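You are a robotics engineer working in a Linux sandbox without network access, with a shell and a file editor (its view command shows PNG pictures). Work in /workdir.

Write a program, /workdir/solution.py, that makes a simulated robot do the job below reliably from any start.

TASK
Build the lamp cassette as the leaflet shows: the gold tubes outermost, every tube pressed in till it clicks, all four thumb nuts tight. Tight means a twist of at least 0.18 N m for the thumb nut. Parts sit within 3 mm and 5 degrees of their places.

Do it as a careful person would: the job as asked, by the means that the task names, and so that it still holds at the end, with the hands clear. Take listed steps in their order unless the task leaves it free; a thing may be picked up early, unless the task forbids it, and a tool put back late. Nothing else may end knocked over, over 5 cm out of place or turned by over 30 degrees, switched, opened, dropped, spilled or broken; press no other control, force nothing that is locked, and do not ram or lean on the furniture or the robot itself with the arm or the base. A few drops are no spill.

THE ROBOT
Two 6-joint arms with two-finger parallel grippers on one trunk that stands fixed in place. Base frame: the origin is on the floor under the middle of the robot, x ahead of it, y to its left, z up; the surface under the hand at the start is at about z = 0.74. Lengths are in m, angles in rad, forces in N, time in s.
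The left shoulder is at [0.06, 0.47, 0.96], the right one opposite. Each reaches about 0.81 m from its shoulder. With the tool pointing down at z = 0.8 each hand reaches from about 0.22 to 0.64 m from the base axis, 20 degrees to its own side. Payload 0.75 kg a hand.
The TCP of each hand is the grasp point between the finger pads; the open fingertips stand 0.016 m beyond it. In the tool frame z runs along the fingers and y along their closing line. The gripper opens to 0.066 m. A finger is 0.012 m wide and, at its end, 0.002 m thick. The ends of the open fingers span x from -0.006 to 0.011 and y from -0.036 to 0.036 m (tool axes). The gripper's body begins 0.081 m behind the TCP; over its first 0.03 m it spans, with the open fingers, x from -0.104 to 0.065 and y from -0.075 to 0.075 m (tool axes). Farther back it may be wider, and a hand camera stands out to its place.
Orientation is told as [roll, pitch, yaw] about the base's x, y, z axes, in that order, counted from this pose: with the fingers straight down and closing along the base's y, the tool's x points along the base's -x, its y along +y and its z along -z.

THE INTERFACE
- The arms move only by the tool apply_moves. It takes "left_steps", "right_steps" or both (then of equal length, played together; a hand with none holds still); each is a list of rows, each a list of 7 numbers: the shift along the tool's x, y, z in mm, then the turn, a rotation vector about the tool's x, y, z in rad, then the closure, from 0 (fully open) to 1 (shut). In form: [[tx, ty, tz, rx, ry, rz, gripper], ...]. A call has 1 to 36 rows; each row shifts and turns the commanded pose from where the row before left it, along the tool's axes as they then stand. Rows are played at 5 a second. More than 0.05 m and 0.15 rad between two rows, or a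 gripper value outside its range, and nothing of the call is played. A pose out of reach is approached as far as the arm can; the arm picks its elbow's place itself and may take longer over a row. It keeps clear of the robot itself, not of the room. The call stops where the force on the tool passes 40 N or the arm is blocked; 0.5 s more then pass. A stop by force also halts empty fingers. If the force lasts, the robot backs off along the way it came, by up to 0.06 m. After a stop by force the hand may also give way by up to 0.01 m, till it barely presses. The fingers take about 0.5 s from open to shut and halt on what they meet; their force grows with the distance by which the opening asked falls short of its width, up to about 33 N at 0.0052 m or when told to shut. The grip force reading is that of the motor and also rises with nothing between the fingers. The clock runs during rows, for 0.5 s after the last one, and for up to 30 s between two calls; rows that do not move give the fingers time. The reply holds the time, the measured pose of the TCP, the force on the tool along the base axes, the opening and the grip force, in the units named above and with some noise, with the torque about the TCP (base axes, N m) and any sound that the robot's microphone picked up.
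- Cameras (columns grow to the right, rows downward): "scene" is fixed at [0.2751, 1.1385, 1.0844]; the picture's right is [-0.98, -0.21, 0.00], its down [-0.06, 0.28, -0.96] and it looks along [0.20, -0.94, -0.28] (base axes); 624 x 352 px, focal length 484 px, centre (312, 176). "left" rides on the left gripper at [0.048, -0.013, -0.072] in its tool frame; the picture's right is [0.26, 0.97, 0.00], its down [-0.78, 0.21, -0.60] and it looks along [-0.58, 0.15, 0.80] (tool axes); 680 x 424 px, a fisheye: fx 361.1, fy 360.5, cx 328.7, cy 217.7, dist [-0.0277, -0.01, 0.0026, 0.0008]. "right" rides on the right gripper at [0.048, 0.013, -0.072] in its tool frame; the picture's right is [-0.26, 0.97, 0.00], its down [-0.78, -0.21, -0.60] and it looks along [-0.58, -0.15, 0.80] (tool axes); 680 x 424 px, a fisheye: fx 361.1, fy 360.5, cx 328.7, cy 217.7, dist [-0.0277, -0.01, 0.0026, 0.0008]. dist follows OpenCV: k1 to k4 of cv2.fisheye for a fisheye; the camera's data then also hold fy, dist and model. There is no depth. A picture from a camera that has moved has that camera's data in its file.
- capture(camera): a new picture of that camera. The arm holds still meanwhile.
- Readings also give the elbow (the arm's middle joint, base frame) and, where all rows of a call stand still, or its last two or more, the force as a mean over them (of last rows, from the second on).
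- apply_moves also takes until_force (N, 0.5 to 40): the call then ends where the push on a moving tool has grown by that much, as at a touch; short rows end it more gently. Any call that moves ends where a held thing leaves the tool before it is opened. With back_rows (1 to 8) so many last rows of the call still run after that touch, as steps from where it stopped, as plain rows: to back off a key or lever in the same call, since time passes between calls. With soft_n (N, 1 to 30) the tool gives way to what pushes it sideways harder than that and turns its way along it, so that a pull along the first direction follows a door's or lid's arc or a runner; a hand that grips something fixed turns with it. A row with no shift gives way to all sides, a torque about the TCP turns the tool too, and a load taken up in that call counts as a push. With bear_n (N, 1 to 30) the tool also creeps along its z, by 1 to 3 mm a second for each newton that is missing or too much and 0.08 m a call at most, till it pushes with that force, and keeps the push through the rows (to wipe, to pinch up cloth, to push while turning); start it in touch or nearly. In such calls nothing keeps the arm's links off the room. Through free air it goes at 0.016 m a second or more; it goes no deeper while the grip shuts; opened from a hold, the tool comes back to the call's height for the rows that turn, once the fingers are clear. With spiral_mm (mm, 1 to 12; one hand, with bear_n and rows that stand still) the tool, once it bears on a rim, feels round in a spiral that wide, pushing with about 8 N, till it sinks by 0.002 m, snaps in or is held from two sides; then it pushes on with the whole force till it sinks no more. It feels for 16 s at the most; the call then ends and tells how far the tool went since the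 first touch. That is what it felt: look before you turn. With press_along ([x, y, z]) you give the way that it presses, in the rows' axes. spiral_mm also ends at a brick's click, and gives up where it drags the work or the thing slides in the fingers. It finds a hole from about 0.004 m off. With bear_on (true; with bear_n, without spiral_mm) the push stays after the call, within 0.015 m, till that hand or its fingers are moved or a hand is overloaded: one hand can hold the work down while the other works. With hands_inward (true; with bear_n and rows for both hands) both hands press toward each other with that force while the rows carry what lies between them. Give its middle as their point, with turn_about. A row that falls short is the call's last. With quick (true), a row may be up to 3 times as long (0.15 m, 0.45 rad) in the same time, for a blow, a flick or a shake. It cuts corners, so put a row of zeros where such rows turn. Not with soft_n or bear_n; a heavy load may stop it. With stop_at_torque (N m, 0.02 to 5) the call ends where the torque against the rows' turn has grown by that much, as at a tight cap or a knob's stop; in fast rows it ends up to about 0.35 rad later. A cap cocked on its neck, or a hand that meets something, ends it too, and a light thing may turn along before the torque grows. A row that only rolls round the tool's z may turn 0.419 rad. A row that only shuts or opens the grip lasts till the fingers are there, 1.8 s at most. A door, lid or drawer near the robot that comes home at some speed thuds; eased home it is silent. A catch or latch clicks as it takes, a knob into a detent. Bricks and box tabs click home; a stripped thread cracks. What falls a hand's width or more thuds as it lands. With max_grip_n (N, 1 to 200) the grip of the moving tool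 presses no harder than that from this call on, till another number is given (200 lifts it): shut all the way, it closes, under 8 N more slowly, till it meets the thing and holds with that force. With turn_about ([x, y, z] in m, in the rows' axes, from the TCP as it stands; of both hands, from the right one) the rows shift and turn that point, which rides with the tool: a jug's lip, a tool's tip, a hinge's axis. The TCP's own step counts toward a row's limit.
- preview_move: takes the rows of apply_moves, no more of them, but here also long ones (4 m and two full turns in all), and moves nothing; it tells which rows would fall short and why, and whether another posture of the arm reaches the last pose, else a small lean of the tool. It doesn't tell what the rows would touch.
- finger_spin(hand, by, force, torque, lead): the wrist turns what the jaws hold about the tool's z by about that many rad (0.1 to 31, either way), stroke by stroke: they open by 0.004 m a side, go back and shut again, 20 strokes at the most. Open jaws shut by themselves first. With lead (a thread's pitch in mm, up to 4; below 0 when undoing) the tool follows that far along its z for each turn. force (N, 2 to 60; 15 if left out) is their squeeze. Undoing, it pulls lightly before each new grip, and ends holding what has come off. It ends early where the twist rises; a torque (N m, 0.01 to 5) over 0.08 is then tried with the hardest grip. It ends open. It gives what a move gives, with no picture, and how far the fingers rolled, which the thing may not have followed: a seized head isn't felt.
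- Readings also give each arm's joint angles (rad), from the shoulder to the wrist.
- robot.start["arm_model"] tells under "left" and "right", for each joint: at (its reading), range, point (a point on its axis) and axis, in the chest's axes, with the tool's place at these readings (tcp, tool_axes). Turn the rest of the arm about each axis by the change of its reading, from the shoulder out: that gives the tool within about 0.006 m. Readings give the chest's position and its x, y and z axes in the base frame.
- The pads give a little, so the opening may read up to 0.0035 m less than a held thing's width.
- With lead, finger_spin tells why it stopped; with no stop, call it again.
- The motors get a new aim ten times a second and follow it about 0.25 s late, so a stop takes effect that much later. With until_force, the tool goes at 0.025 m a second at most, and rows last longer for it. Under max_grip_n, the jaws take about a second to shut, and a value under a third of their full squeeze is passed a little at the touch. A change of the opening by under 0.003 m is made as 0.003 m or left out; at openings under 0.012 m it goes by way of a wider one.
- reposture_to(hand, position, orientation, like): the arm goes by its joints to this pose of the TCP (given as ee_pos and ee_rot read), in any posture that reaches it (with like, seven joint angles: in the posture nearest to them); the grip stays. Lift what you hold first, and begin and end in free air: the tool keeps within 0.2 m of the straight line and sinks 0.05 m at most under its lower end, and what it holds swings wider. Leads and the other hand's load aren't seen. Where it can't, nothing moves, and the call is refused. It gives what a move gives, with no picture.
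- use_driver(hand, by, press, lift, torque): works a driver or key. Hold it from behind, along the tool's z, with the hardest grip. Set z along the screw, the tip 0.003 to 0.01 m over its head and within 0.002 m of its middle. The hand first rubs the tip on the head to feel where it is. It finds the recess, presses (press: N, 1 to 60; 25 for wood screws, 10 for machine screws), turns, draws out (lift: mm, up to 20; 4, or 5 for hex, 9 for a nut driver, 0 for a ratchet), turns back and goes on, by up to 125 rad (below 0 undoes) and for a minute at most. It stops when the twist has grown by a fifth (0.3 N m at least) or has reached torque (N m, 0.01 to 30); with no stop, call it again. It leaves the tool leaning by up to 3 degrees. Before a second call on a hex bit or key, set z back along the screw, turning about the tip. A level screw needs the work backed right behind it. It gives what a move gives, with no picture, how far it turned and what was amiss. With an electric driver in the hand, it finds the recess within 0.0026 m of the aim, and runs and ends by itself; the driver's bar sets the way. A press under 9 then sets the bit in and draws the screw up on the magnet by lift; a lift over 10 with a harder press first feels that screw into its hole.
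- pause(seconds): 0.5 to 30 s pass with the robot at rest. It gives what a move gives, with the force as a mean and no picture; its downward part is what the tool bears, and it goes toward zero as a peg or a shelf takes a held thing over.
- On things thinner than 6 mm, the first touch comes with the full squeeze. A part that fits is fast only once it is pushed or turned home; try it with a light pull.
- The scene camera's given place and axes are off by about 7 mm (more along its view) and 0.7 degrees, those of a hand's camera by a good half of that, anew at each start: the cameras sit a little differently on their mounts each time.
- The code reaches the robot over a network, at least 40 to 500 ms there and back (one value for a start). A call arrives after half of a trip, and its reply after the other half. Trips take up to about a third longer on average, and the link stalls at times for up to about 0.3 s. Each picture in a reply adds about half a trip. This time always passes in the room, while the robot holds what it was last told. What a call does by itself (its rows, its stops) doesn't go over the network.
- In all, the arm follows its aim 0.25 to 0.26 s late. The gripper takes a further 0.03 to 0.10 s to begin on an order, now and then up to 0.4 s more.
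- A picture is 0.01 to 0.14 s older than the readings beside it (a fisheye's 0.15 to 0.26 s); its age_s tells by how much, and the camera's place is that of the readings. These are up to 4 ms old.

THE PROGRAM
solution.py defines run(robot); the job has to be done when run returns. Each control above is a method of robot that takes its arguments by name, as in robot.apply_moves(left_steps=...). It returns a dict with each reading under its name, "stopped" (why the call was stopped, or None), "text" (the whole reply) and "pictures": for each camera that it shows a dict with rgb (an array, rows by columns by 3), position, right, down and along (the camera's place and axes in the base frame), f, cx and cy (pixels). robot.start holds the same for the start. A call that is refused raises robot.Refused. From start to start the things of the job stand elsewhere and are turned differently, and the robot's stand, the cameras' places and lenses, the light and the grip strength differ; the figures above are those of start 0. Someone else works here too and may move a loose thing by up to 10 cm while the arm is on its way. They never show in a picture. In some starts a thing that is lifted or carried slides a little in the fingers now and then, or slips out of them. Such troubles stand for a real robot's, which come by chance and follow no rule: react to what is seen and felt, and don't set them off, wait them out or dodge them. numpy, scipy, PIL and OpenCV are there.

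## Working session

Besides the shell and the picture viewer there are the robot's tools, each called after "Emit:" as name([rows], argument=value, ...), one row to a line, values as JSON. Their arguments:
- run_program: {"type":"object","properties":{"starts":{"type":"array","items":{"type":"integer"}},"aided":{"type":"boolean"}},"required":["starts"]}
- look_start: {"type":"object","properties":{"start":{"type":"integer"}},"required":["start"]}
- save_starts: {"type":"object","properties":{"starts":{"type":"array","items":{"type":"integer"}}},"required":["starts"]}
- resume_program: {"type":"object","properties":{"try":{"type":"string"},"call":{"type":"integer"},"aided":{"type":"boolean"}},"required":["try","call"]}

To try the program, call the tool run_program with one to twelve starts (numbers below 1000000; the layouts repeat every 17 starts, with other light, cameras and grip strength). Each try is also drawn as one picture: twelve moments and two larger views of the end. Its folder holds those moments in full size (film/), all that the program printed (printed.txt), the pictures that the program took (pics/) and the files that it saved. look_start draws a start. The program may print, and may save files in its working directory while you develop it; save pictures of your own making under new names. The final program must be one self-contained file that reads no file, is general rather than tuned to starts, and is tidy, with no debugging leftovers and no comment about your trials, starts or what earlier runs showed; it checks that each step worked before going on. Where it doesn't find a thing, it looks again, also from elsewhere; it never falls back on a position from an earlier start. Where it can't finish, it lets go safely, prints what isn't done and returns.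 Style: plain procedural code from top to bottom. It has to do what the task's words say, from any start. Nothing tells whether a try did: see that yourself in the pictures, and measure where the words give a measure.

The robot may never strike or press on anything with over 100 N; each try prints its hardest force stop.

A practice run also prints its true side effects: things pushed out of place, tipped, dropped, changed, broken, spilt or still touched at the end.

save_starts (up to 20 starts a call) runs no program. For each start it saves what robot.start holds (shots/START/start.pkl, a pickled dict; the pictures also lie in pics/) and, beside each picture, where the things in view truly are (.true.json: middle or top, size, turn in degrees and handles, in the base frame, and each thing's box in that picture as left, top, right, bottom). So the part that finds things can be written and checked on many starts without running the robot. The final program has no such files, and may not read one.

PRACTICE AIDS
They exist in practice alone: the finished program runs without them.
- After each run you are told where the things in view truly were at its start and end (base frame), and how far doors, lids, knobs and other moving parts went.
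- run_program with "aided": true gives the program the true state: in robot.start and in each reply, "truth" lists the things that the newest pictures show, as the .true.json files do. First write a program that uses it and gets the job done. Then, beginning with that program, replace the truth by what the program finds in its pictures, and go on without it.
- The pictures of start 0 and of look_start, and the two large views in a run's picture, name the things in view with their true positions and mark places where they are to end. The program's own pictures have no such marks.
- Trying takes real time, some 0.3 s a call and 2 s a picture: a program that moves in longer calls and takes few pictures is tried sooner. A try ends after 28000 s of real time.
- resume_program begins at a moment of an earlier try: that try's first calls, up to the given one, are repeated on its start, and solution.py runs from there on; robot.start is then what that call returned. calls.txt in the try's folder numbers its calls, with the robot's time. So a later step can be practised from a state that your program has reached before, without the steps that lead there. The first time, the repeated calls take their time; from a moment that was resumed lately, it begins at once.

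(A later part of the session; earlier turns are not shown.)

Emit:
run_program(starts=[114,106,116,103,113,117,105,112], aided=true)

```text
start 114: the program ran to its end; ended at 2138 s after 1367 calls; force stops 13, the hardest at 45 N; side effects: none; picture: runs/040_start114/film.png
truly, at the start (base frame, m): cassette housing middle [0.521, 0.173, 0.771], turned -79.0 degrees; wire guard middle [0.533, -0.064, 0.753], turned -90.0 degrees; end cover middle [0.55, 0.614, 0.75], turned -93.0 degrees; end cover middle [0.509, -0.292, 0.75], turned -28.0 degrees; gold quartz tube middle [0.502, 0.451, 0.761], turned -85.0 degrees; ruby quartz tube middle [0.468, 0.448, 0.761], turned -85.0 degrees; ruby quartz tube middle [0.536, 0.454, 0.761], turned -85.0 degrees; ruby quartz tube middle [0.638, 0.462, 0.761], turned -85.0 degrees; ruby quartz tube middle [0.57, 0.456, 0.761], turned -85.0 degrees; gold quartz tube middle [0.604, 0.459, 0.761], turned -85.0 degrees; thumb nut middle [0.5, 0.719, 0.749], turned 145.0 degrees; thumb nut middle [0.341, 0.581, 0.749], turned -75.0 degrees; thumb nut middle [0.407, 0.507, 0.749], turned 119.0 degrees; thumb nut middle [0.348, 0.524, 0.749], turned -179.0 degrees; lamp cradle middle [0.555, 0.455, 0.749], turned -85.0 degrees
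truly, at the end (base frame, m): cassette housing middle [0.44, -0.065, 0.771], turned -86.0 degrees; wire guard middle [0.44, -0.065, 0.793], turned -86.0 degrees; end cover middle [0.432, 0.031, 0.795], turned 94.0 degrees; end cover middle [0.448, -0.164, 0.795], turned -86.0 degrees; gold quartz tube middle [0.525, -0.059, 0.768], turned -86.0 degrees; ruby quartz tube middle [0.491, -0.062, 0.768], turned -86.0 degrees; ruby quartz tube middle [0.457, -0.064, 0.768], turned -85.0 degrees; ruby quartz tube middle [0.39, -0.069, 0.768], turned -86.0 degrees; ruby quartz tube middle [0.424, -0.067, 0.768], turned -86.0 degrees; gold quartz tube middle [0.356, -0.072, 0.768], turned -86.0 degrees; thumb nut middle [0.512, 0.05, 0.797], turned 47.0 degrees; thumb nut middle [0.369, -0.181, 0.797], turned -68.0 degrees; thumb nut middle [0.352, 0.038, 0.797], turned 18.0 degrees; thumb nut middle [0.529, -0.169, 0.797], turned -138.0 degrees; lamp cradle middle [0.549, 0.455, 0.749], turned -85.0 degrees
 ] | housing0 0.37 [-2.6 -0.4  1.1] | housing0 0.35 [-2.4 -0.2  1.2] | housing0 0.42 [ 1.2 -0.1 -0. ] | housing0 0.62 [-16.3  16.5   0.3] | housing0 0.62 [-15.6 -17.4   0.1] | housing0 0.23 [-12.6  -1.   -2.4] | housing0 0.23 [ 2.4 -0.5 -1. ] | housing0 0.39 [ 2.5 -0.7 -1.9] | housing0 0.62 [15.6 17.2 -0.1] | housing0 0.39 [ -0.9 -17.3  -0.4] | housing0 0.28 [-2.8  5.3 10. ] | housing0 0.26 [-3.8  0.1 10.7] | nut8 0.85 [-0.  -0.   0.3]
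[1231 t=1900] twists_on 0.006 q -2.45
[1235 t=1904] twists_on 0.271 q -2.33
[1238 t=1908] twists_on 0.423 q -2.18
[1240 t=1911] tighten True (array([ 11.19, -80.45,  -0.01]), ([0.353, 0.04, 0.797], -54.0, 0))
[1240 t=1911] checkpoint 20
[1240 t=1911] ===== tighten_nut ['nut7']
[1240 t=1911] plan_twist cost 15.7 [-0.23 -0.   -0.  ] right
   <1244> housing0 0.73 [-9.1 -1.4  1.7]
[1248 t=1928] stroke left True [-5.4, 23.9, 6.7] tips z 20.6 lean 27
   <1253> housing0 0.78 [-8.6 -4.  -1.8]
[1257 t=1950] stroke left True [1.6, 20.9, 5.9] tips z 23.1 lean 29
   <1262> housing0 0.81 [-1.6  1.4  0.3]
[1266 t=1966] stroke left True [1.1, 17.9, 5.6] tips z 22.0 lean 31
   <1271> housing0 0.90 [-0.  -0.8 -0.6]
[1271 t=1977] shove [-0.23 -0.   -0.  ] -> (array([437.4 , -57.34]), np.float64(96.45995804696327)) true ([0.443, -0.063, 0.771], -84.0, 0)
[1271 t=1977] plan_twist cost 1.9 None right
   <1275> finger 0.75 [0. 0. 0.] | housing0 0.77 [-5.4  3.3 -0.5] | nut7 0.94 [ 0.1 -0.1  0.3]
   <1279> housing0 0.76 [-0.5  0.1  0.2] | nut7 0.93 [-0.1 -0.2  0.9]
   <1287> housing0 0.76 [-0.7  0.3 -0. ] | nut7 0.93 [-0.1 -0.1  1. ]
   <1295> housing0 0.76 [-0.   0.1 -0.3] | nut7 0.93 [-0.  -0.   0.9]
   <1305> housing0 0.75 [-0.7  0.9  0. ] | nut7 0.89 [-0.  0.  1.]
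   <1313> housing0 0.76 [ 0.1 -0.2  0. ] | nut7 0.87 [0.  0.  0.8]
   <1323> housing0 0.75 [-1.1  0.6  0. ] | nut7 0.87 [-0.   0.   0.9]
   <1331> housing0 0.76 [0.2 0.  0.1] | nut7 0.87 [ 0.1 -0.   0.7]
   <1341> housing0 0.75 [-0.6  0.3 -0.3] | nut7 0.87 [0.  0.  0.9]
   [1343 t=2105 apply_moves] stopped in row 3 (right hand): the torque grew by the amount asked; the commanded pose is now the measured one
   <1349> housing0 0.76 [-0.1 -0.1  0. ] | nut7 0.87 [0.1 0.  0.2]
[1354 t=2118] twists_on 0.031 q -2.46
[1358 t=2122] twists_on 0.134 q -2.31
[1361 t=2125] twists_on 0.265 q -2.17
[1364 t=2128] twists_on 0.331 q -2.03
[1366 t=2131] tighten True (array([11.32, 80.03,  0.72]), ([0.529, -0.169, 0.797], -122.0, 0))
The lamp cassette is built.
calls 1368 pictures 214 real 2762 cpu 135

start 106: the program ran to its end; ended at 1659 s after 1338 calls; force stops 0; side effects: none; picture: runs/040_start106/film.png
truly, at the start (base frame, m): cassette housing middle [0.503, 0.149, 0.771], turned 80.0 degrees; wire guard middle [0.635, -0.137, 0.753], turned -178.0 degrees; end cover middle [0.504, 0.552, 0.75], turned -92.0 degrees; end cover middle [0.497, -0.248, 0.75], turned -3.0 degrees; gold quartz tube middle [0.493, 0.405, 0.761], turned -90.0 degrees; ruby quartz tube middle [0.459, 0.405, 0.761], turned -90.0 degrees; ruby quartz tube middle [0.527, 0.405, 0.761], turned -90.0 degrees; ruby quartz tube middle [0.629, 0.405, 0.761], turned -90.0 degrees; ruby quartz tube middle [0.561, 0.405, 0.761], turned -90.0 degrees; gold quartz tube middle [0.595, 0.405, 0.761], turned -90.0 degrees; thumb nut middle [0.344, 0.512, 0.749], turned -133.0 degrees; thumb nut middle [0.566, 0.669, 0.749], turned -100.0 degrees; thumb nut middle [0.378, 0.363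, 0.749], turned 151.0 degrees; thumb nut middle [0.476, 0.633, 0.749], turned -112.0 degrees; lamp cradle middle [0.545, 0.405, 0.749], turned -90.0 degrees
truly, at the end (base frame, m): cassette housing middle [0.4, 0.019, 0.771], turned 83.0 degrees; wire guard middle [0.4, 0.019, 0.793], turned -97.0 degrees; end cover middle [0.411, 0.116, 0.795], turned 84.0 degrees; end cover middle [0.39, -0.078, 0.795], turned -97.0 degrees; gold quartz tube middle [0.316, 0.029, 0.768], turned -97.0 degrees; ruby quartz tube middle [0.451, 0.013, 0.768], turned -97.0 degrees; ruby quartz tube middle [0.417, 0.017, 0.768], turned -97.0 degrees; ruby quartz tube middle [0.35, 0.025, 0.768], turned -97.0 degrees; ruby quartz tube middle [0.383, 0.021, 0.768], turned -97.0 degrees; gold quartz tube middle [0.485, 0.009, 0.768], turned -97.0 degrees; thumb nut middle [0.467, -0.1, 0.797], turned 72.0 degrees; thumb nut middle [0.333, 0.137, 0.797], turned -173.0 degrees; thumb nut middle [0.308, -0.081, 0.797], turned -8.0 degrees; thumb nut middle [0.492, 0.119, 0.797], turned 167.0 degrees; lamp cradle middle [0.543, 0.405, 0.749], turned -90.0 degrees
228 t=1488] twists_on 0.435 q -1.88
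[1230 t=1490] tighten True (array([ 13.01, -81.06,   3.13]), ([0.314, -0.028, 0.797], 13.0, 0))
[1230 t=1490] checkpoint 20
[1230 t=1490] ===== tighten_nut ['nut8']
[1230 t=1490] plan_twist cost 10.1 [-0.06 -0.   -0.  ] right
   <1235> housing0 0.78 [-3.5 -2.3  0.4]
[1239 t=1511] stroke left True [-2.7, 26.0, 6.4] tips z 21.5 lean 26
   <1244> housing0 0.82 [1.7 1.4 2.2]
   <1247> housing0 0.90 [-7.4 -2.1 -8.1] | cradle1 0.67 [-0.5 -0.2  0.3] | cradle1 0.67 [-0.5 -0.5 -0. ] | cradle1 0.67 [ 3.8 -4.9  4.3] | cradle1 0.67 [-4.7  3.8 -4.3] | cradle1 0.46 [-1.9  2.8 -0. ] | cradle1 0.47 [-2.7  3.1  0.6] | cradle1 0.67 [6.9 3.2 0.6] | cradle1 0.67 [11.1 -0.9  5. ] | cradle1 0.67 [ 2.7  7.7 -3.6] | cradle1 0.46 [10.6 11.6  1.8] | cradle1 0.67 [-7.5 35.6 -2.6] | cradle1 0.67 [-8.  -4.2 -0.5] | cradle1 0.67 [-3.7 -8.6  3.8] | cradle1 0.66 [-12.2   0.1  -4.7] | cradle1 0.46 [-14.5  -6.2  -2. ] | cradle1 0.47 [-15.4  -5.2  -0.8] | cradle1 0.67 [ 0.7  2.7 -1.5] | cradle1 0.32 [ 9.4  5.4 -7. ] | cradle1 0.23 [ 5.2  6.4 13. ] | cradle1 0.39 [ 3.9 -0.   2. ] | cradle1 0.37 [12.4 -2.2  3.9] | cradle1 0.19 [15.   7.7 10.6] | cradle1 0.14 [-10.9   1.4  -2.8] | cradle1 0.08 [ 7.6 -6.8  2.3]
[1247 t=1524] shove [-0.06 -0.   -0.  ] -> (array([395.78,  27.82]), np.float64(84.04087533929818)) true ([0.4, 0.019, 0.771], 83.0, 0)
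[1247 t=1524] plan_twist cost 1.1 None right
   <1252> finger 0.97 [-0.  0.  0.] | housing0 0.76 [0.3 3.6 1.7] | nut8 0.93 [-0.   0.2 -0.1]
   <1256> housing0 0.75 [ 0.6 -0.  -0.1] | nut8 0.94 [ 0.   0.2 -0.1]
   <1264> housing0 0.75 [0.  0.2 0. ] | nut8 0.93 [-0.2 -0.   0.5]
   <1272> housing0 0.76 [-0.3 -0.  -0.3] | nut8 0.93 [-0.2 -0.   0.7]
   <1282> housing0 0.76 [ 0.1 -0.  -0.2] | nut8 0.93 [-0.2  0.   0.9]
   <1290> housing0 0.74 [-0.2 -0.1 -0.1] | nut8 0.89 [-0.   0.   0.8]
   <1298> housing0 0.74 [ 0.1 -0.1  0.2] | nut8 0.87 [-0.1 -0.   1. ]
   <1308> housing0 0.74 [0.  0.4 0. ] | nut8 0.86 [-0.   0.   0.9]
   <1316> housing0 0.74 [-0.2 -0.3 -0.2] | nut8 0.88 [0.  0.  0.8]
   [1318 t=1634 apply_moves] stopped in row 3 (right hand): the torque grew by the amount asked; the commanded pose is now the measured one
   <1324> housing0 0.76 [-0.   0.2  0. ] | nut8 0.88 [0.1 0.  0.2]
[1331 t=1646] twists_on 0.001 q -2.45
[1335 t=1649] twists_on 0.381 q -2.33
[1337 t=1652] tighten True (array([12.83, 79.32,  1.57]), ([0.467, -0.099, 0.797], 77.0, 0))
The lamp cassette is built.
calls 1339 pictures 204 real 2279 cpu 88

start 116: the program ran to its end; ended at 1105 s after 677 calls; force stops 0; side effects: none; picture: runs/040_start116/film.png
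truly, at the start (base frame, m): cassette housing middle [0.516, 0.086, 0.771], turned -1.0 degrees; wire guard middle [0.483, -0.145, 0.753], turned -87.0 degrees; end cover middle [0.483, 0.611, 0.75], turned -40.0 degrees; end cover middle [0.63, -0.368, 0.75], turned -111.0 degrees; gold quartz tube middle [0.487, 0.346, 0.761], turned -90.0 degrees; ruby quartz tube middle [0.453, 0.346, 0.761], turned -90.0 degrees; ruby quartz tube middle [0.521, 0.346, 0.761], turned -90.0 degrees; ruby quartz tube middle [0.623, 0.346, 0.761], turned -90.0 degrees; ruby quartz tube middle [0.555, 0.346, 0.761], turned -90.0 degrees; gold quartz tube middle [0.589, 0.346, 0.761], turned -90.0 degrees; thumb nut middle [0.391, 0.473, 0.749], turned -104.0 degrees; thumb nut middle [0.389, 0.425, 0.749], turned 4.0 degrees; thumb nut middle [0.357, 0.142, 0.749], turned -77.0 degrees; thumb nut middle [0.351, 0.215, 0.749], turned 82.0 degrees; lamp cradle middle [0.539, 0.346, 0.749], turned -90.0 degrees
truly, at the end (base frame, m): cassette housing middle [0.468, 0.099, 0.771], turned 3.0 degrees; wire guard middle [0.469, 0.098, 0.793], turned -177.0 degrees; end cover middle [0.4, 0.672, 0.75], turned 2.0 degrees; end cover middle [0.63, -0.368, 0.75], turned -111.0 degrees; gold quartz tube middle [0.463, 0.184, 0.768], turned 4.0 degrees; ruby quartz tube middle [0.471, 0.048, 0.768], turned 3.0 degrees; ruby quartz tube middle [0.467, 0.116, 0.768], turned 3.0 degrees; ruby quartz tube middle [0.465, 0.15, 0.768], turned 4.0 degrees; ruby quartz tube middle [0.469, 0.082, 0.768], turned 4.0 degrees; gold quartz tube middle [0.473, 0.014, 0.768], turned 3.0 degrees; thumb nut middle [0.391, 0.473, 0.749], turned -104.0 degrees; thumb nut middle [0.389, 0.425, 0.749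], turned 4.0 degrees; thumb nut middle [0.352, 0.342, 0.749], turned -78.0 degrees; thumb nut middle [0.369, 0.278, 0.749], turned 53.0 degrees; lamp cradle middle [0.529, 0.347, 0.749], turned -89.0 degrees
7.1 -1.3] | nut10 0.46 [ -1.  -15.9   4.6] | nut10 0.71 [  2.6 -13.9  21.2] | nut10 0.71 [ 0.1 -9.1  7.7] | nut10 0.00 [-0.1  0.1 -0.5] | nut10 0.71 [-2.6 -4.5 -5.8] | nut10 0.00 [ 0. -0.  0.] | nut10 0.54 [ -3.6   4.8 -16.6] | nut10 0.71 [ 4.2 14.1 16.6] | nut10 0.52 [-1.6 -0.  -4.2] | nut10 0.72 [ 1.4 18.8  3.1] | nut10 0.39 [ -1.6   2.8 -11.5] | nut10 0.71 [-2.2 -0.2 -5.8]
   <634> cover5 0.97 [-1.6 -0.6 -6.7]
   <640> cover5 0.91 [-0.5  1.8  2.2]
   <643> nut9 0.71 [-14.5  -0.6  -4.3] | nut9 0.71 [-7.  -0.7 -7.8] | nut9 0.71 [-10.6  -2.2 -17.8] | nut9 0.71 [-3.4  0.7  2.5] | nut9 0.15 [ -0.7 -12.6  -0.8] | nut9 0.71 [ 0.1  2.1 12.9] | nut9 0.70 [ -7.  -11.5  -6.5] | nut9 0.71 [-10.7 -12.9 -16.6] | nut9 0.71 [ -3.4 -10.2   3.7] | nut9 0.15 [ -5.2  -9.5 -15. ] | nut9 0.70 [ 0.3 -8.8 14. ] | nut9 0.69 [-7.1 10.2 -8.9] | nut9 0.29 [ -5.   -0.4 -19.5] | nut9 0.71 [-3.6 11.6  1.3] | nut9 0.15 [-0.7 -2.  -2.2] | nut9 0.71 [-0.2 13.1 11.7] | nut9 0.71 [-1.9 -0.2  7. ] | nut10 0.14 [-0.4 -1.1 -0.3] | nut10 0.68 [ 1.8 -1.4 10.5] | nut10 0.68 [-0.5  2.3 -0.5] | nut10 0.68 [ 3.8 -5.2 21.8] | nut10 0.67 [-4.9 10.2 -4.3] | nut10 0.06 [ 0.6 -4.  15.4] | nut10 0.68 [ -0.1 -11.    6.6] | nut10 0.68 [-2.3 -7.2 -4.4] | nut10 0.67 [  2.  -14.8  17.9] | nut10 0.67 [-6.9 -4.4 -7.2] | nut10 0.0 [0. 0. 0.] | nut10 0.69 [ 3.4  8.2 14.5] | nut10 0.69 [ 1.3 11.9  3.4] | nut10 None [0. 0. 0.] | nut10 0.22 [ 1.9 15.7 -3.5] | nut10 None [0. 0. 0.] | nut10 0.68 [-0.1  0.3  1.9]
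   <649> cover5 0.98 [ -6.5   1.1 -11.2]
   <652> cover5 0.99 [ 1.2 -0.6 -0.1]
   <655> cover5 0.98 [0.7 0.1 0.3]
The lamp cassette isn't finished: the housing is nowhere to be seen
   <666> cover3 0.62 [-0.2  0.   0.3] | cover3 0.63 [-1.6 -0.3  2.6]
[672 t=1094] sink from  dz [-2.1 -3.6 -5.5 -6.2 -7.4 -8.5] dxy [1.1 1.6 2.2] to 
   <676> cover3 0.79 [9.6 2.4 2.7] | cover3 0.75 [9.6 2.1 3.4] | cover3 0.78 [ 8.3 10.5  1.5] | cover3 0.79 [11.  -6.1  4.2] | cover3 0.52 [6.4 2.5 2.4] | cover3 0.69 [12.5 -8.8  6.3] | cover3 0.78 [1.3 3.2 6. ] | cover3 0.79 [-0.2 11.6  4.9] | cover3 0.78 [ 2.7 -5.3  7.2] | cover3 0.28 [ -3.1 -12.9  12.6] | cover3 0.42 [-3.1  0.5 13.5] | cover3 0.20 [7.1 1.7 5.4] | cover3 0.56 [15.4  6.5  4.1] | cover3 0.20 [ 8.8 -6.7  5.8] | cover3 0.12 [-10.3   0.1   2.6] | cover3 0.11 [-13.2   6.    3. ] | cover3 0.78 [8.8 4.7 2.9] | cover3 0.29 [ 1.6 10.6  5.3] | cover3 0.27 [-4.4 -6.5 -6. ] | cover3 0.06 [-7.8  1.  -3.2] | cover3 0.08 [  6.2  -8.  -11. ]
calls 678 pictures 142 real 1412 cpu 96

start 103: the program ran to its end; ended at 1671 s after 1164 calls; force stops 0; side effects: none; picture: runs/040_start103/film.png
truly, at the start (base frame, m): cassette housing middle [0.536, 0.099, 0.771], turned -94.0 degrees; wire guard middle [0.512, -0.146, 0.753], turned -91.0 degrees; end cover middle [0.483, 0.607, 0.75], turned -144.0 degrees; end cover middle [0.53, -0.351, 0.75], turned 91.0 degrees; gold quartz tube middle [0.492, 0.355, 0.761], turned -90.0 degrees; ruby quartz tube middle [0.458, 0.355, 0.761], turned -90.0 degrees; ruby quartz tube middle [0.526, 0.355, 0.761], turned -90.0 degrees; ruby quartz tube middle [0.628, 0.355, 0.761], turned -90.0 degrees; ruby quartz tube middle [0.56, 0.355, 0.761], turned -90.0 degrees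; gold quartz tube middle [0.594, 0.355, 0.761], turned -90.0 degrees; thumb nut middle [0.404, 0.406, 0.749], turned -73.0 degrees; thumb nut middle [0.343, 0.35, 0.749], turned 100.0 degrees; thumb nut middle [0.398, 0.298, 0.749], turned 5.0 degrees; thumb nut middle [0.362, 0.188, 0.749], turned 47.0 degrees; lamp cradle middle [0.545, 0.355, 0.749], turned -90.0 degrees
truly, at the end (base frame, m): cassette housing middle [0.409, 0.003, 0.771], turned -93.0 degrees; wire guard middle [0.409, 0.004, 0.793], turned -93.0 degrees; end cover middle [0.412, 0.1, 0.795], turned 87.0 degrees; end cover middle [0.403, -0.095, 0.795], turned -92.0 degrees; gold quartz tube middle [0.493, -0.001, 0.768], turned 87.0 degrees; ruby quartz tube middle [0.459, 0.001, 0.768], turned -93.0 degrees; ruby quartz tube middle [0.425, 0.002, 0.768], turned -93.0 degrees; ruby quartz tube middle [0.358, 0.005, 0.768], turned -93.0 degrees; ruby quartz tube middle [0.392, 0.004, 0.768], turned -92.0 degrees; gold quartz tube middle [0.324, 0.007, 0.768], turned -93.0 degrees; thumb nut middle [0.334, 0.116, 0.797], turned -119.0 degrees; thumb nut middle [0.324, -0.103, 0.797], turned -39.0 degrees; thumb nut middle [0.493, 0.109, 0.797], turned -124.0 degrees; thumb nut middle [0.483, -0.11, 0.797], turned 49.0 degrees; lamp cradle middle [0.544, 0.355, 0.749], turned -90.0 degrees

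[1050 t=1485] checkpoint 20
[1050 t=1485] ===== tighten_nut ['nut10']
[1050 t=1485] plan_twist cost 11.5 [-0.1 -0.  -0. ] right
   <1054> housing0 0.80 [-4.6 -2.7 -0.3]
[1058 t=1501] stroke left True [1.8, 22.8, 5.0] tips z 22.5 lean 27
   <1063> housing0 0.76 [5.  1.6 2.7]
[1067 t=1514] stroke left True [-0.8, 25.1, 5.0] tips z 22.0 lean 25
   <1072> housing0 0.86 [2.4 1.5 1. ] | cradle1 0.70 [-2.3 -0.3 -2.1] | cradle1 0.71 [-1.7 -0.5 -2.6] | cradle1 0.71 [1.7 9.4 4.2] | cradle1 0.71 [ -5.1 -10.3  -9.3] | cradle1 0.51 [ -2.8 -10.3   1.4] | cradle1 0.48 [-0.9  6.1 -8.3] | cradle1 0.71 [ -4.6   5.  -13.6] | cradle1 0.71 [-1.2 15.  -6.8] | cradle1 0.71 [ -8.   -4.7 -20.3] | cradle1 0.51 [-5.3 -5.1 -9.9] | cradle1 0.52 [-14.1   6.4  -6.2] | cradle1 0.71 [ 1.  -5.9  8.6] | cradle1 0.71 [ 4.4  3.9 15.3] | cradle1 0.70 [ -2.5 -15.6   1.9] | cradle1 0.52 [  8.6 -11.4  -0.2] | cradle1 0.49 [1.6 0.6 2.9] | cradle1 0.71 [ -5.2   1.1 -13.6] | cradle1 0.42 [-10.8   4.1  -5.6] | cradle1 0.14 [-5.5 -1.1 13.8] | cradle1 0.17 [ -0.4   5.8 -29.9] | cradle1 0.11 [-5.8 -1.7 -3.4] | cradle1 0.34 [ -0.1 -12.2  31.4] | cradle1 0.22 [10.6  1.5 27.9]
[1072 t=1526] shove [-0.1 -0.  -0. ] -> (array([398.04,  -0.25]), np.float64(86.79348715298833)) true ([0.409, 0.003, 0.771], -93.0, 0)
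[1072 t=1526] plan_twist cost 0.0 None right
   <1076> finger 0.93 [-0.  0.  0.] | housing0 0.75 [-5.9  0.4  2.1] | nut10 0.96 [0.8 0.7 1.8]
   <1080> housing0 0.82 [-0.3 -0.1  0.2] | nut10 0.94 [0.  0.1 0.8]
   <1088> housing0 0.81 [ 0.   0.2 -0.1] | nut10 0.94 [-0.   0.   0.9]
   <1096> housing0 0.82 [0.3 0.1 0.1] | nut10 0.94 [-0.  -0.   0.8]
   <1104> housing0 0.82 [-0.2 -0.1 -0.2] | nut10 0.94 [0.  0.1 0.7]
   <1112> housing0 0.82 [-0.1 -0.1  0.1] | nut10 0.91 [-0.   0.1  0.8]
   <1122> housing0 0.81 [0.1 0.1 0. ] | nut10 0.89 [-0.   0.   0.8]
   <1130> housing0 0.80 [-0.2 -0.1  0.2] | nut10 0.88 [-0.1  0.   0.9]
   <1138> housing0 0.81 [ 0.3 -0.1 -0.1] | nut10 0.89 [-0.   0.1  0.7]
   [1140 t=1641 apply_moves] stopped in row 3 (right hand): the torque grew by the amount asked; the commanded pose is now the measured one
   <1146> housing0 0.82 [-0.3 -0.   0.2] | nut10 0.89 [0.1 0.  0.2]
[1151 t=1652] twists_on 0.022 q -2.45
[1155 t=1656] twists_on 0.147 q -2.31
[1158 t=1659] twists_on 0.253 q -2.17
[1161 t=1662] twists_on 0.363 q -2.03
[1163 t=1665] tighten True (array([12.63, 80.69,  0.31]), ([0.484, -0.11, 0.797], 64.0, 0))
The lamp cassette is built.
calls 1165 pictures 191 real 2233 cpu 71

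start 113: the program ran to its end; ended at 1617 s after 1272 calls; force stops 6, the hardest at 43 N; side effects: none; picture: runs/040_start113/film.png
truly, at the start (base frame, m): cassette housing middle [0.484, 0.038, 0.771], turned -19.0 degrees; wire guard middle [0.419, -0.233, 0.753], turned 90.0 degrees; end cover middle [0.469, 0.522, 0.75], turned 97.0 degrees; end cover middle [0.494, -0.457, 0.75], turned -72.0 degrees; gold quartz tube middle [0.442, 0.305, 0.761], turned -90.0 degrees; ruby quartz tube middle [0.408, 0.305, 0.761], turned -90.0 degrees; ruby quartz tube middle [0.476, 0.305, 0.761], turned -90.0 degrees; ruby quartz tube middle [0.578, 0.305, 0.761], turned -90.0 degrees; ruby quartz tube middle [0.51, 0.305, 0.761], turned -90.0 degrees; gold quartz tube middle [0.544, 0.305, 0.761], turned -90.0 degrees; thumb nut middle [0.287, 0.39, 0.749], turned 95.0 degrees; thumb nut middle [0.289, 0.466, 0.749], turned -170.0 degrees; thumb nut middle [0.377, 0.443, 0.749], turned -43.0 degrees; thumb nut middle [0.308, 0.261, 0.749], turned -140.0 degrees; lamp cradle middle [0.495, 0.305, 0.749], turned -90.0 degrees
truly, at the end (base frame, m): cassette housing middle [0.376, -0.017, 0.771], turned -7.0 degrees; wire guard middle [0.376, -0.017, 0.793], turned -7.0 degrees; end cover middle [0.472, -0.029, 0.795], turned -7.0 degrees; end cover middle [0.28, -0.006, 0.795], turned 173.0 degrees; gold quartz tube middle [0.386, 0.068, 0.768], turned -7.0 degrees; ruby quartz tube middle [0.378, 0.0, 0.768], turned -7.0 degrees; ruby quartz tube middle [0.382, 0.034, 0.768], turned -6.0 degrees; ruby quartz tube middle [0.37, -0.067, 0.768], turned -6.0 degrees; ruby quartz tube middle [0.374, -0.033, 0.768], turned -7.0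 degrees; gold quartz tube middle [0.366, -0.101, 0.768], turned 173.0 degrees; thumb nut middle [0.276, 0.076, 0.797], turned 69.0 degrees; thumb nut middle [0.258, -0.083, 0.797], turned 51.0 degrees; thumb nut middle [0.495, 0.05, 0.797], turned 16.0 degrees; thumb nut middle [0.476, -0.109, 0.797], turned -85.0 degrees; lamp cradle middle [0.494, 0.305, 0.749], turned -90.0 degrees
3 q -2.18
[1168 t=1461] tighten True (array([13.1 , 81.14,  1.95]), ([0.505, 0.119, 0.797], 21.0, 0))
[1168 t=1461] checkpoint 20
[1168 t=1461] ===== tighten_nut ['nut10']
[1168 t=1461] plan_twist cost 10.5 [0.   0.07 0.  ] right
   <1172> housing0 0.79 [-4.2  0.4  3.2]
[1176 t=1473] stroke left True [2.2, 21.3, 6.2] tips z 22.7 lean 27
   <1181> housing0 0.90 [ 2.1  1.1 -0.1] | cradle1 0.68 [-0.  -2.5  0.3] | cradle1 0.68 [-0.2 -2.8  0.4] | cradle1 0.69 [2.8 6.8 7. ] | cradle1 0.68 [ -3.4 -12.3  -6. ] | cradle1 0.69 [ 5.5 16.1 13.5] | cradle1 0.52 [ 2.2  4.4 -4.8] | cradle1 0.69 [ -3.8   2.5 -10.1] | cradle1 0.68 [-0.2 12.2 -3.7] | cradle1 0.68 [ -6.7  -6.7 -16.6] | cradle1 0.69 [ 2.6 21.7  2.8] | cradle1 0.57 [-11.6   4.1  -3.6] | cradle1 0.69 [ 3.  -8.1 11. ] | cradle1 0.70 [ 5.8  1.3 17.7] | cradle1 0.52 [ 8.6  8.4 12.4] | cradle1 0.65 [24.9 15.1  8.7] | cradle1 0.52 [ 5.2 -0.9  6.2] | cradle1 0.42 [-14.6  10.1   1.1] | cradle1 0.69 [-3.5  4.6 -9.9] | cradle1 0.11 [-7.3 12.  -8.1] | cradle1 0.09 [-2.2  7.1 -8.5] | cradle1 0.18 [-12.5  12.2   0.9] | cradle1 0.16 [ 5.2  3.  24.6] | cradle1 0.13 [-12.5   3.6 -16.3] | cradle1 0.13 [ 4.  -0.2 -5.2]
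[1181 t=1483] shove [0.   0.07 0.  ] -> (array([367.7 , -12.65]), np.float64(174.30654874631048)) true ([0.376, -0.016, 0.771], -6.0, 0)
[1181 t=1483] plan_twist cost 0.3 None right
   <1185> finger 0.95 [0. 0. 0.] | housing0 0.80 [-4.1 -0.9  0.2] | nut10 0.96 [ 0.2 -0.1  0.1]
   <1189> housing0 0.78 [-0.7 -0.1 -0.1] | nut10 0.96 [-0.  -0.1  0.6]
   <1199> housing0 0.77 [-0.3 -0.  -0.2] | nut10 0.97 [-0.  -0.1  0.8]
   <1207> housing0 0.76 [-0.3 -0.1 -0.1] | nut10 0.96 [ 0.  -0.1  0.8]
   <1215> housing0 0.76 [0.1 0.1 0.2] | nut10 0.97 [ 0.  -0.   0.8]
   <1223> housing0 0.75 [-0.1  0.3 -0. ] | nut10 0.92 [ 0.  -0.   0.9]
   <1231> housing0 0.76 [-0.1 -0.1 -0.2] | nut10 0.91 [ 0.1 -0.   0.7]
   <1239> housing0 0.75 [-0.2  0.1  0.2] | nut10 0.90 [ 0.1 -0.   0.8]
   <1247> housing0 0.76 [-0.3  0.1 -0.2] | nut10 0.91 [ 0.1 -0.   0.8]
   [1251 t=1593 apply_moves] stopped in row 3 (right hand): the torque grew by the amount asked; the commanded pose is now the measured one
   <1257> housing0 0.77 [ 0.1 -0.1 -0. ] | nut10 0.90 [ 0.1 -0.   0.1]
[1262 t=1602] twists_on 0.009 q -2.45
[1266 t=1605] twists_on 0.194 q -2.32
[1269 t=1608] twists_on 0.392 q -2.18
[1271 t=1611] tighten True (array([ 12.42, -79.46,   1.6 ]), ([0.476, -0.108, 0.797], -79.0, 0))
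The lamp cassette is built.
calls 1273 pictures 200 real 2188 cpu 95

start 117: the program ran to its end; ended at 1572 s after 1147 calls; force stops 12, the hardest at 44 N; side effects: none; picture: runs/040_start117/film.png
truly, at the start (base frame, m): cassette housing middle [0.325, 0.153, 0.771], turned 179.0 degrees; wire guard middle [0.407, -0.073, 0.753], turned 84.0 degrees; end cover middle [0.426, 0.629, 0.75], turned -66.0 degrees; end cover middle [0.363, -0.325, 0.75], turned -157.0 degrees; gold quartz tube middle [0.33, 0.402, 0.761], turned -84.0 degrees; ruby quartz tube middle [0.297, 0.398, 0.761], turned -84.0 degrees; ruby quartz tube middle [0.364, 0.406, 0.761], turned -84.0 degrees; ruby quartz tube middle [0.466, 0.417, 0.761], turned -84.0 degrees; ruby quartz tube middle [0.398, 0.409, 0.761], turned -84.0 degrees; gold quartz tube middle [0.432, 0.413, 0.761], turned -84.0 degrees; thumb nut middle [0.21, 0.402, 0.749], turned -114.0 degrees; thumb nut middle [0.23, 0.479, 0.749], turned -161.0 degrees; thumb nut middle [0.51, 0.266, 0.749], turned -135.0 degrees; thumb nut middle [0.203, 0.315, 0.749], turned 39.0 degrees; lamp cradle middle [0.383, 0.408, 0.749], turned -84.0 degrees; cassette leaflet middle [0.662, 0.065, 0.873], turned -95.0 degrees
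truly, at the end (base frame, m): cassette housing middle [0.376, 0.032, 0.771], turned -177.0 degrees; wire guard middle [0.375, 0.033, 0.793], turned 3.0 degrees; end cover middle [0.473, 0.038, 0.795], turned 3.0 degrees; end cover middle [0.278, 0.028, 0.795], turned -177.0 degrees; gold quartz tube middle [0.372, 0.117, 0.768], turned 3.0 degrees; ruby quartz tube middle [0.374, 0.083, 0.768], turned 3.0 degrees; ruby quartz tube middle [0.375, 0.049, 0.768], turned 3.0 degrees; ruby quartz tube middle [0.378, -0.019, 0.768], turned 3.0 degrees; ruby quartz tube middle [0.377, 0.015, 0.768], turned 3.0 degrees; gold quartz tube middle [0.38, -0.053, 0.768], turned 3.0 degrees; thumb nut middle [0.21, 0.402, 0.749], turned -114.0 degrees; thumb nut middle [0.23, 0.479, 0.749], turned -161.0 degrees; thumb nut middle [0.49, -0.042, 0.803], turned -119.0 degrees; thumb nut middle [0.203, 0.315, 0.749], turned 39.0 degrees; lamp cradle middle [0.379, 0.408, 0.749], turned -84.0 degrees
ure_to] REFUSED it found no way there; nothing moved
[1078 t=1493] settle False miss 3.64
[1078 t=1493] take nut9 False width 38.7 in hand 
[1078 t=1493] plan_part cost 1.1 left nut9 lean -15 width 25 shift None
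   [1080 reposture_to] REFUSED it found no way there; nothing moved
   <1083> finger 1.00 [-0. -0.  0.] | nut9 0.99 [ 0.1 -0.  -0.3]
   [1085 reposture_to] REFUSED it found no way there; nothing moved
   [1088 reposture_to] REFUSED it found no way there; nothing moved
   [1091 reposture_to] REFUSED it found no way there; nothing moved
   [1094 reposture_to] REFUSED it found no way there; nothing moved
[1095 t=1512] settle False miss 3.25
[1095 t=1512] take nut9 False width 38.7 in hand 
[1095 t=1512] plan_part cost 1.1 left nut9 lean -15 width 25 shift None
   [1097 reposture_to] REFUSED it found no way there; nothing moved
   <1100> finger 0.99 [0. 0. 0.] | nut9 0.99 [ 0.1  0.  -0.1]
   [1102 reposture_to] REFUSED it found no way there; nothing moved
   [1105 reposture_to] REFUSED it found no way there; nothing moved
   [1108 reposture_to] REFUSED it found no way there; nothing moved
   [1111 reposture_to] REFUSED it found no way there; nothing moved
[1112 t=1531] settle False miss 4.00
[1112 t=1531] take nut9 False width 38.7 in hand 
[1112 t=1531] plan_part cost 1.1 left nut9 lean -15 width 25 shift None
   [1114 reposture_to] REFUSED it found no way there; nothing moved
   <1117> finger 1.00 [-0.  0.  0.] | nut9 0.99 [-0.  -0.2 -0.2]
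   [1119 reposture_to] REFUSED it found no way there; nothing moved
   [1122 reposture_to] REFUSED it found no way there; nothing moved
   [1125 reposture_to] REFUSED it found no way there; nothing moved
   [1128 reposture_to] REFUSED it found no way there; nothing moved
[1129 t=1550] settle False miss 4.08
[1129 t=1550] take nut9 False width 38.7 in hand 
[1129 t=1550] plan_part cost 1.1 left nut9 lean -15 width 25 shift None
   [1131 reposture_to] REFUSED it found no way there; nothing moved
   <1134> finger 1.00 [0. 0. 0.] | nut9 1.00 [-0.  -0.1 -0.2]
   [1136 reposture_to] REFUSED it found no way there; nothing moved
   [1139 reposture_to] REFUSED it found no way there; nothing moved
   [1142 reposture_to] REFUSED it found no way there; nothing moved
   [1145 reposture_to] REFUSED it found no way there; nothing moved
[1146 t=1569] settle False miss 3.94
[1146 t=1569] take nut9 False width 38.7 in hand 
The lamp cassette isn't finished: a nut part won't go into its seat
calls 1148 pictures 175 real 2055 cpu 100

start 105: the program ran to its end; ended at 1393 s after 1076 calls; force stops 3, the hardest at 43 N; side effects: none; picture: runs/040_start105/film.png
truly, at the start (base frame, m): cassette housing middle [0.46, 0.1, 0.771], turned -90.0 degrees; wire guard middle [0.534, -0.183, 0.753], turned 8.0 degrees; end cover middle [0.529, 0.506, 0.75], turned -93.0 degrees; end cover middle [0.387, -0.359, 0.75], turned 87.0 degrees; gold quartz tube middle [0.413, 0.354, 0.761], turned -90.0 degrees; ruby quartz tube middle [0.379, 0.354, 0.761], turned -90.0 degrees; ruby quartz tube middle [0.447, 0.354, 0.761], turned -90.0 degrees; ruby quartz tube middle [0.549, 0.353, 0.761], turned -90.0 degrees; ruby quartz tube middle [0.481, 0.354, 0.761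], turned -90.0 degrees; gold quartz tube middle [0.515, 0.353, 0.761], turned -90.0 degrees; thumb nut middle [0.309, 0.302, 0.749], turned -147.0 degrees; thumb nut middle [0.366, 0.566, 0.749], turned -167.0 degrees; thumb nut middle [0.366, 0.493, 0.749], turned 148.0 degrees; thumb nut middle [0.637, 0.094, 0.749], turned -39.0 degrees; lamp cradle middle [0.465, 0.354, 0.749], turned -90.0 degrees
truly, at the end (base frame, m): cassette housing middle [0.355, 0.037, 0.771], turned -89.0 degrees; wire guard middle [0.355, 0.038, 0.793], turned 91.0 degrees; end cover middle [0.355, 0.134, 0.795], turned 91.0 degrees; end cover middle [0.356, -0.061, 0.795], turned -89.0 degrees; gold quartz tube middle [0.27, 0.035, 0.768], turned -89.0 degrees; ruby quartz tube middle [0.304, 0.036, 0.768], turned -89.0 degrees; ruby quartz tube middle [0.406, 0.038, 0.768], turned -89.0 degrees; ruby quartz tube middle [0.338, 0.037, 0.768], turned -89.0 degrees; ruby quartz tube middle [0.372, 0.037, 0.768], turned -89.0 degrees; gold quartz tube middle [0.44, 0.038, 0.768], turned -89.0 degrees; thumb nut middle [0.277, -0.074, 0.797], turned -51.0 degrees; thumb nut middle [0.434, 0.148, 0.797], turned 132.0 degrees; thumb nut middle [0.274, 0.145, 0.797], turned 96.0 degrees; thumb nut middle [0.437, -0.072, 0.797], turned -42.0 degrees; lamp cradle middle [0.464, 0.354, 0.749], turned -90.0 degrees
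 t=1125] tighten True (array([ 13.03, -80.  ,   4.01]), ([0.435, 0.15, 0.797], 133.0, 0))
[896 t=1125] checkpoint 19
[896 t=1125] ===== tighten_nut ['nut9']
[896 t=1125] plan_twist cost 0.0 None right
   <901> finger 0.80 [0. 0. 0.] | housing0 0.91 [-6.1 -0.4  1.6] | nut9 0.95 [ 0.1 -0.1  0.1]
   <905> housing0 0.91 [-0.3  0.3  0.4] | nut9 0.96 [ 0.1 -0.1  0.1]
   <913> housing0 0.92 [ 0.2 -0.3 -0.1] | nut9 0.95 [ 0.  -0.1  0.5]
   <921> housing0 0.90 [-0.2  0.   0.7] | nut9 0.94 [-0.  -0.1  0.8]
   <929> housing0 0.89 [ 0.4 -0.  -0.6] | nut9 0.93 [-0.1 -0.1  0.7]
   <939> housing0 0.89 [-0.3 -0.1 -0. ] | nut9 0.92 [-0.1 -0.1  0.9]
   <949> housing0 0.86 [0.3 0.  0. ] | nut9 0.89 [-0.  -0.1  0.7]
   <957> housing0 0.86 [-0.1  0.   0. ] | nut9 0.88 [-0.2 -0.1  1. ]
   <965> housing0 0.85 [ 0.  -0.1  0.2] | nut9 0.89 [-0.  -0.1  0.7]
   [967 t=1245 apply_moves] stopped in row 3 (right hand): the torque grew by the amount asked; the commanded pose is now the measured one
   <973> housing0 0.86 [-0.3  0.2 -0.4] | nut9 0.87 [0.1 0.  0.2]
[978 t=1254] twists_on 0.016 q -2.45
[982 t=1258] twists_on 0.267 q -2.32
[985 t=1261] twists_on 0.427 q -2.18
[987 t=1263] tighten True (array([ 11.58, -80.2 ,   2.11]), ([0.279, -0.073, 0.797], -36.0, 0))
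[987 t=1263] checkpoint 20
[987 t=1263] ===== tighten_nut ['nut10']
[987 t=1263] plan_twist cost 1.3 None right
   <991> finger 0.96 [0. 0. 0.] | housing0 0.83 [-1.7  1.7  2.3] | nut10 0.97 [0.3 0.3 0.2]
   <995> housing0 0.85 [ 0.6 -0.6  0.3] | nut10 0.94 [ 0.5  0.2 -0.4]
   <1003> housing0 0.86 [-0.4  0.3 -0.1] | nut10 0.94 [0.3 0.1 0.2]
   <1011> housing0 0.84 [ 0.  0. -0.] | nut10 0.94 [0.1 0.1 0.7]
   <1019> housing0 0.85 [-0.  -0.1  0.1] | nut10 0.93 [0.  0.  0.8]
   <1027> housing0 0.83 [-0.6  0.5 -0.1] | nut10 0.90 [-0.  -0.   0.7]
   <1037> housing0 0.84 [ 0.1 -0.2  0.2] | nut10 0.88 [0.1 0.  0.9]
   <1045> housing0 0.83 [ 0.1 -0.   0. ] | nut10 0.88 [ 0.  -0.   0.8]
   <1053> housing0 0.82 [-0.2  0.1 -0.2] | nut10 0.89 [-0.1 -0.1  0.8]
   [1055 t=1366 apply_moves] stopped in row 3 (right hand): the torque grew by the amount asked; the commanded pose is now the measured one
   <1061> housing0 0.84 [ 0.1 -0.  -0. ] | nut10 0.89 [ 0.1 -0.   0.3]
[1066 t=1377] twists_on 0.016 q -2.45
[1070 t=1380] twists_on 0.213 q -2.31
[1073 t=1383] twists_on 0.299 q -2.17
[1075 t=1385] tighten True (array([12.12, 81.2 ,  2.61]), ([0.437, -0.071, 0.797], -39.0, 0))
The lamp cassette is built.
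calls 1077 pictures 176 real 1918 cpu 60

start 112: the program ran to its end; ended at 1529 s after 1106 calls; force stops 0; side effects: none; picture: runs/040_start112/film.png
truly, at the start (base frame, m): cassette housing middle [0.481, 0.097, 0.771], turned -89.0 degrees; wire guard middle [0.578, -0.185, 0.753], turned -112.0 degrees; end cover middle [0.574, 0.578, 0.75], turned 78.0 degrees; end cover middle [0.613, -0.375, 0.75], turned 85.0 degrees; gold quartz tube middle [0.504, 0.372, 0.761], turned -103.0 degrees; ruby quartz tube middle [0.471, 0.38, 0.761], turned -103.0 degrees; ruby quartz tube middle [0.537, 0.365, 0.761], turned -103.0 degrees; ruby quartz tube middle [0.637, 0.343, 0.761], turned -103.0 degrees; ruby quartz tube middle [0.571, 0.357, 0.761], turned -103.0 degrees; gold quartz tube middle [0.604, 0.35, 0.761], turned -103.0 degrees; thumb nut middle [0.34, 0.509, 0.749], turned 138.0 degrees; thumb nut middle [0.379, 0.422, 0.749], turned 4.0 degrees; thumb nut middle [0.34, 0.318, 0.749], turned 99.0 degrees; thumb nut middle [0.384, 0.307, 0.749], turned 8.0 degrees; lamp cradle middle [0.556, 0.361, 0.749], turned -103.0 degrees
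truly, at the end (base frame, m): cassette housing middle [0.39, 0.0, 0.771], turned -91.0 degrees; wire guard middle [0.389, 0.001, 0.793], turned -91.0 degrees; end cover middle [0.391, 0.097, 0.795], turned 89.0 degrees; end cover middle [0.387, -0.098, 0.795], turned -91.0 degrees; gold quartz tube middle [0.475, -0.001, 0.768], turned 89.0 degrees; ruby quartz tube middle [0.407, 0.0, 0.768], turned -91.0 degrees; ruby quartz tube middle [0.373, 0.001, 0.768], turned -91.0 degrees; ruby quartz tube middle [0.339, 0.001, 0.768], turned -91.0 degrees; ruby quartz tube middle [0.441, -0.001, 0.768], turned -91.0 degrees; gold quartz tube middle [0.305, 0.002, 0.768], turned -91.0 degrees; thumb nut middle [0.468, -0.111, 0.797], turned 159.0 degrees; thumb nut middle [0.312, 0.112, 0.797], turned -61.0 degrees; thumb nut middle [0.308, -0.108, 0.797], turned 147.0 degrees; thumb nut middle [0.472, 0.109, 0.797], turned -25.0 degrees; lamp cradle middle [0.551, 0.362, 0.749], turned -103.0 degrees
ousing0 0.48 [-1.6 -0.3 -0.2] | housing0 0.49 [-2.  -2.8  2.8] | housing0 0.38 [15.4  3.9  1. ] | housing0 0.48 [15.1  0.4  3.7] | housing0 0.38 [-1.1 -0.2  1. ] | housing0 0.35 [-2.3 -2.2  1.4] | housing0 0.52 [-0.3 -1.8  0.6] | housing0 0.52 [-16.8  -6.    0.6] | housing0 0.65 [11.6 19.4  0.2] | housing0 0.38 [-0.3 -1.1  0.1] | housing0 0.48 [-5.5 15.1 -0.1] | nut7 0.87 [-0.3 -0.   1. ]
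   <1076> housing0 0.66 [-0.9  0.5  0.1] | housing0 0.65 [-1.   0.2  0.3] | housing0 0.66 [-17.5  -3.9  -0.1] | housing0 0.65 [15.4  4.5  0.3] | housing0 0.51 [-0.9  0.8  0.1] | housing0 0.48 [-1.6 -0.2 -0. ] | housing0 0.65 [  3.  -15.3   0.3] | housing0 0.46 [-17.7  -4.4   1.1] | housing0 0.38 [ 8.6 15.   5.2] | housing0 0.38 [-1.5  0.8  0.7] | housing0 0.48 [  2.5 -15.6   0.1] | housing0 0.50 [-0.4 -1.8  0.9] | housing0 0.66 [-21.6  11.5  -0.1] | housing0 0.65 [11.4 20.   0.3] | housing0 0.39 [-0.5 -0.4  0.2] | housing0 0.39 [ 4.  18.  -0.3] | nut7 0.85 [-0.2  0.1  0.8]
   <1084> housing0 0.66 [-0.7  0.4 -0.2] | housing0 0.64 [-0.7  0.1  0.1] | housing0 0.66 [-17.2  -4.1  -0.3] | housing0 0.57 [13.9  4.3 -0.2] | housing0 0.51 [-0.7  0.7 -0.2] | housing0 0.47 [-1.6 -0.3 -0.1] | housing0 0.64 [  3.4 -15.4   0.1] | housing0 0.48 [-17.5  -4.5   0.9] | housing0 0.42 [10.3 17.3  4.1] | housing0 0.38 [-1.  -0.5  1.3] | housing0 0.35 [-2.1 -3.6  2.9] | housing0 0.52 [ 0.  -1.2  0.4] | housing0 0.66 [-21.4  11.3  -0.2] | housing0 0.51 [16.5 -0.   2.3] | housing0 0.39 [-0.2 -0.9  0.1] | housing0 0.42 [-1.5 -1.6 -0.4] | nut7 0.88 [-0.2  0.   0.7]
   [1086 t=1501 apply_moves] stopped in row 3 (right hand): the torque grew by the amount asked; the commanded pose is now the measured one
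   <1092> housing0 0.67 [-0.6  0.2 -0.2] | housing0 0.65 [-0.7 -0.1  0.1] | housing0 0.67 [-17.   -4.3  -0.2] | housing0 0.65 [15.7  4.5 -0. ] | housing0 0.51 [-0.5  0.5 -0.1] | housing0 0.47 [-0.5  0.1  0.1] | housing0 0.50 [-1.4 -2.5  2.6] | housing0 0.48 [-17.2  -5.    1.1] | housing0 0.40 [ 8.9 14.3  5. ] | housing0 0.40 [-0.7 -0.9  1.3] | housing0 0.37 [-1.7 -3.8  2.6] | housing0 0.52 [-0.  -1.6  0.6] | housing0 0.67 [-21.3  11.1  -0.1] | housing0 0.65 [11.4 19.9  0.1] | housing0 0.38 [-0.2 -0.8 -0.2] | housing0 0.43 [-1.4 -2.9  0.1] | nut7 0.87 [0.1 0.  0.1]
[1099 t=1517] twists_on 0.016 q -2.45
[1103 t=1520] twists_on 0.373 q -2.32
[1105 t=1523] tighten True (array([12.38, 78.72,  0.16]), ([0.468, -0.111, 0.797], 160.0, 0))
The lamp cassette is built.
calls 1107 pictures 182 real 2120 cpu 147
```

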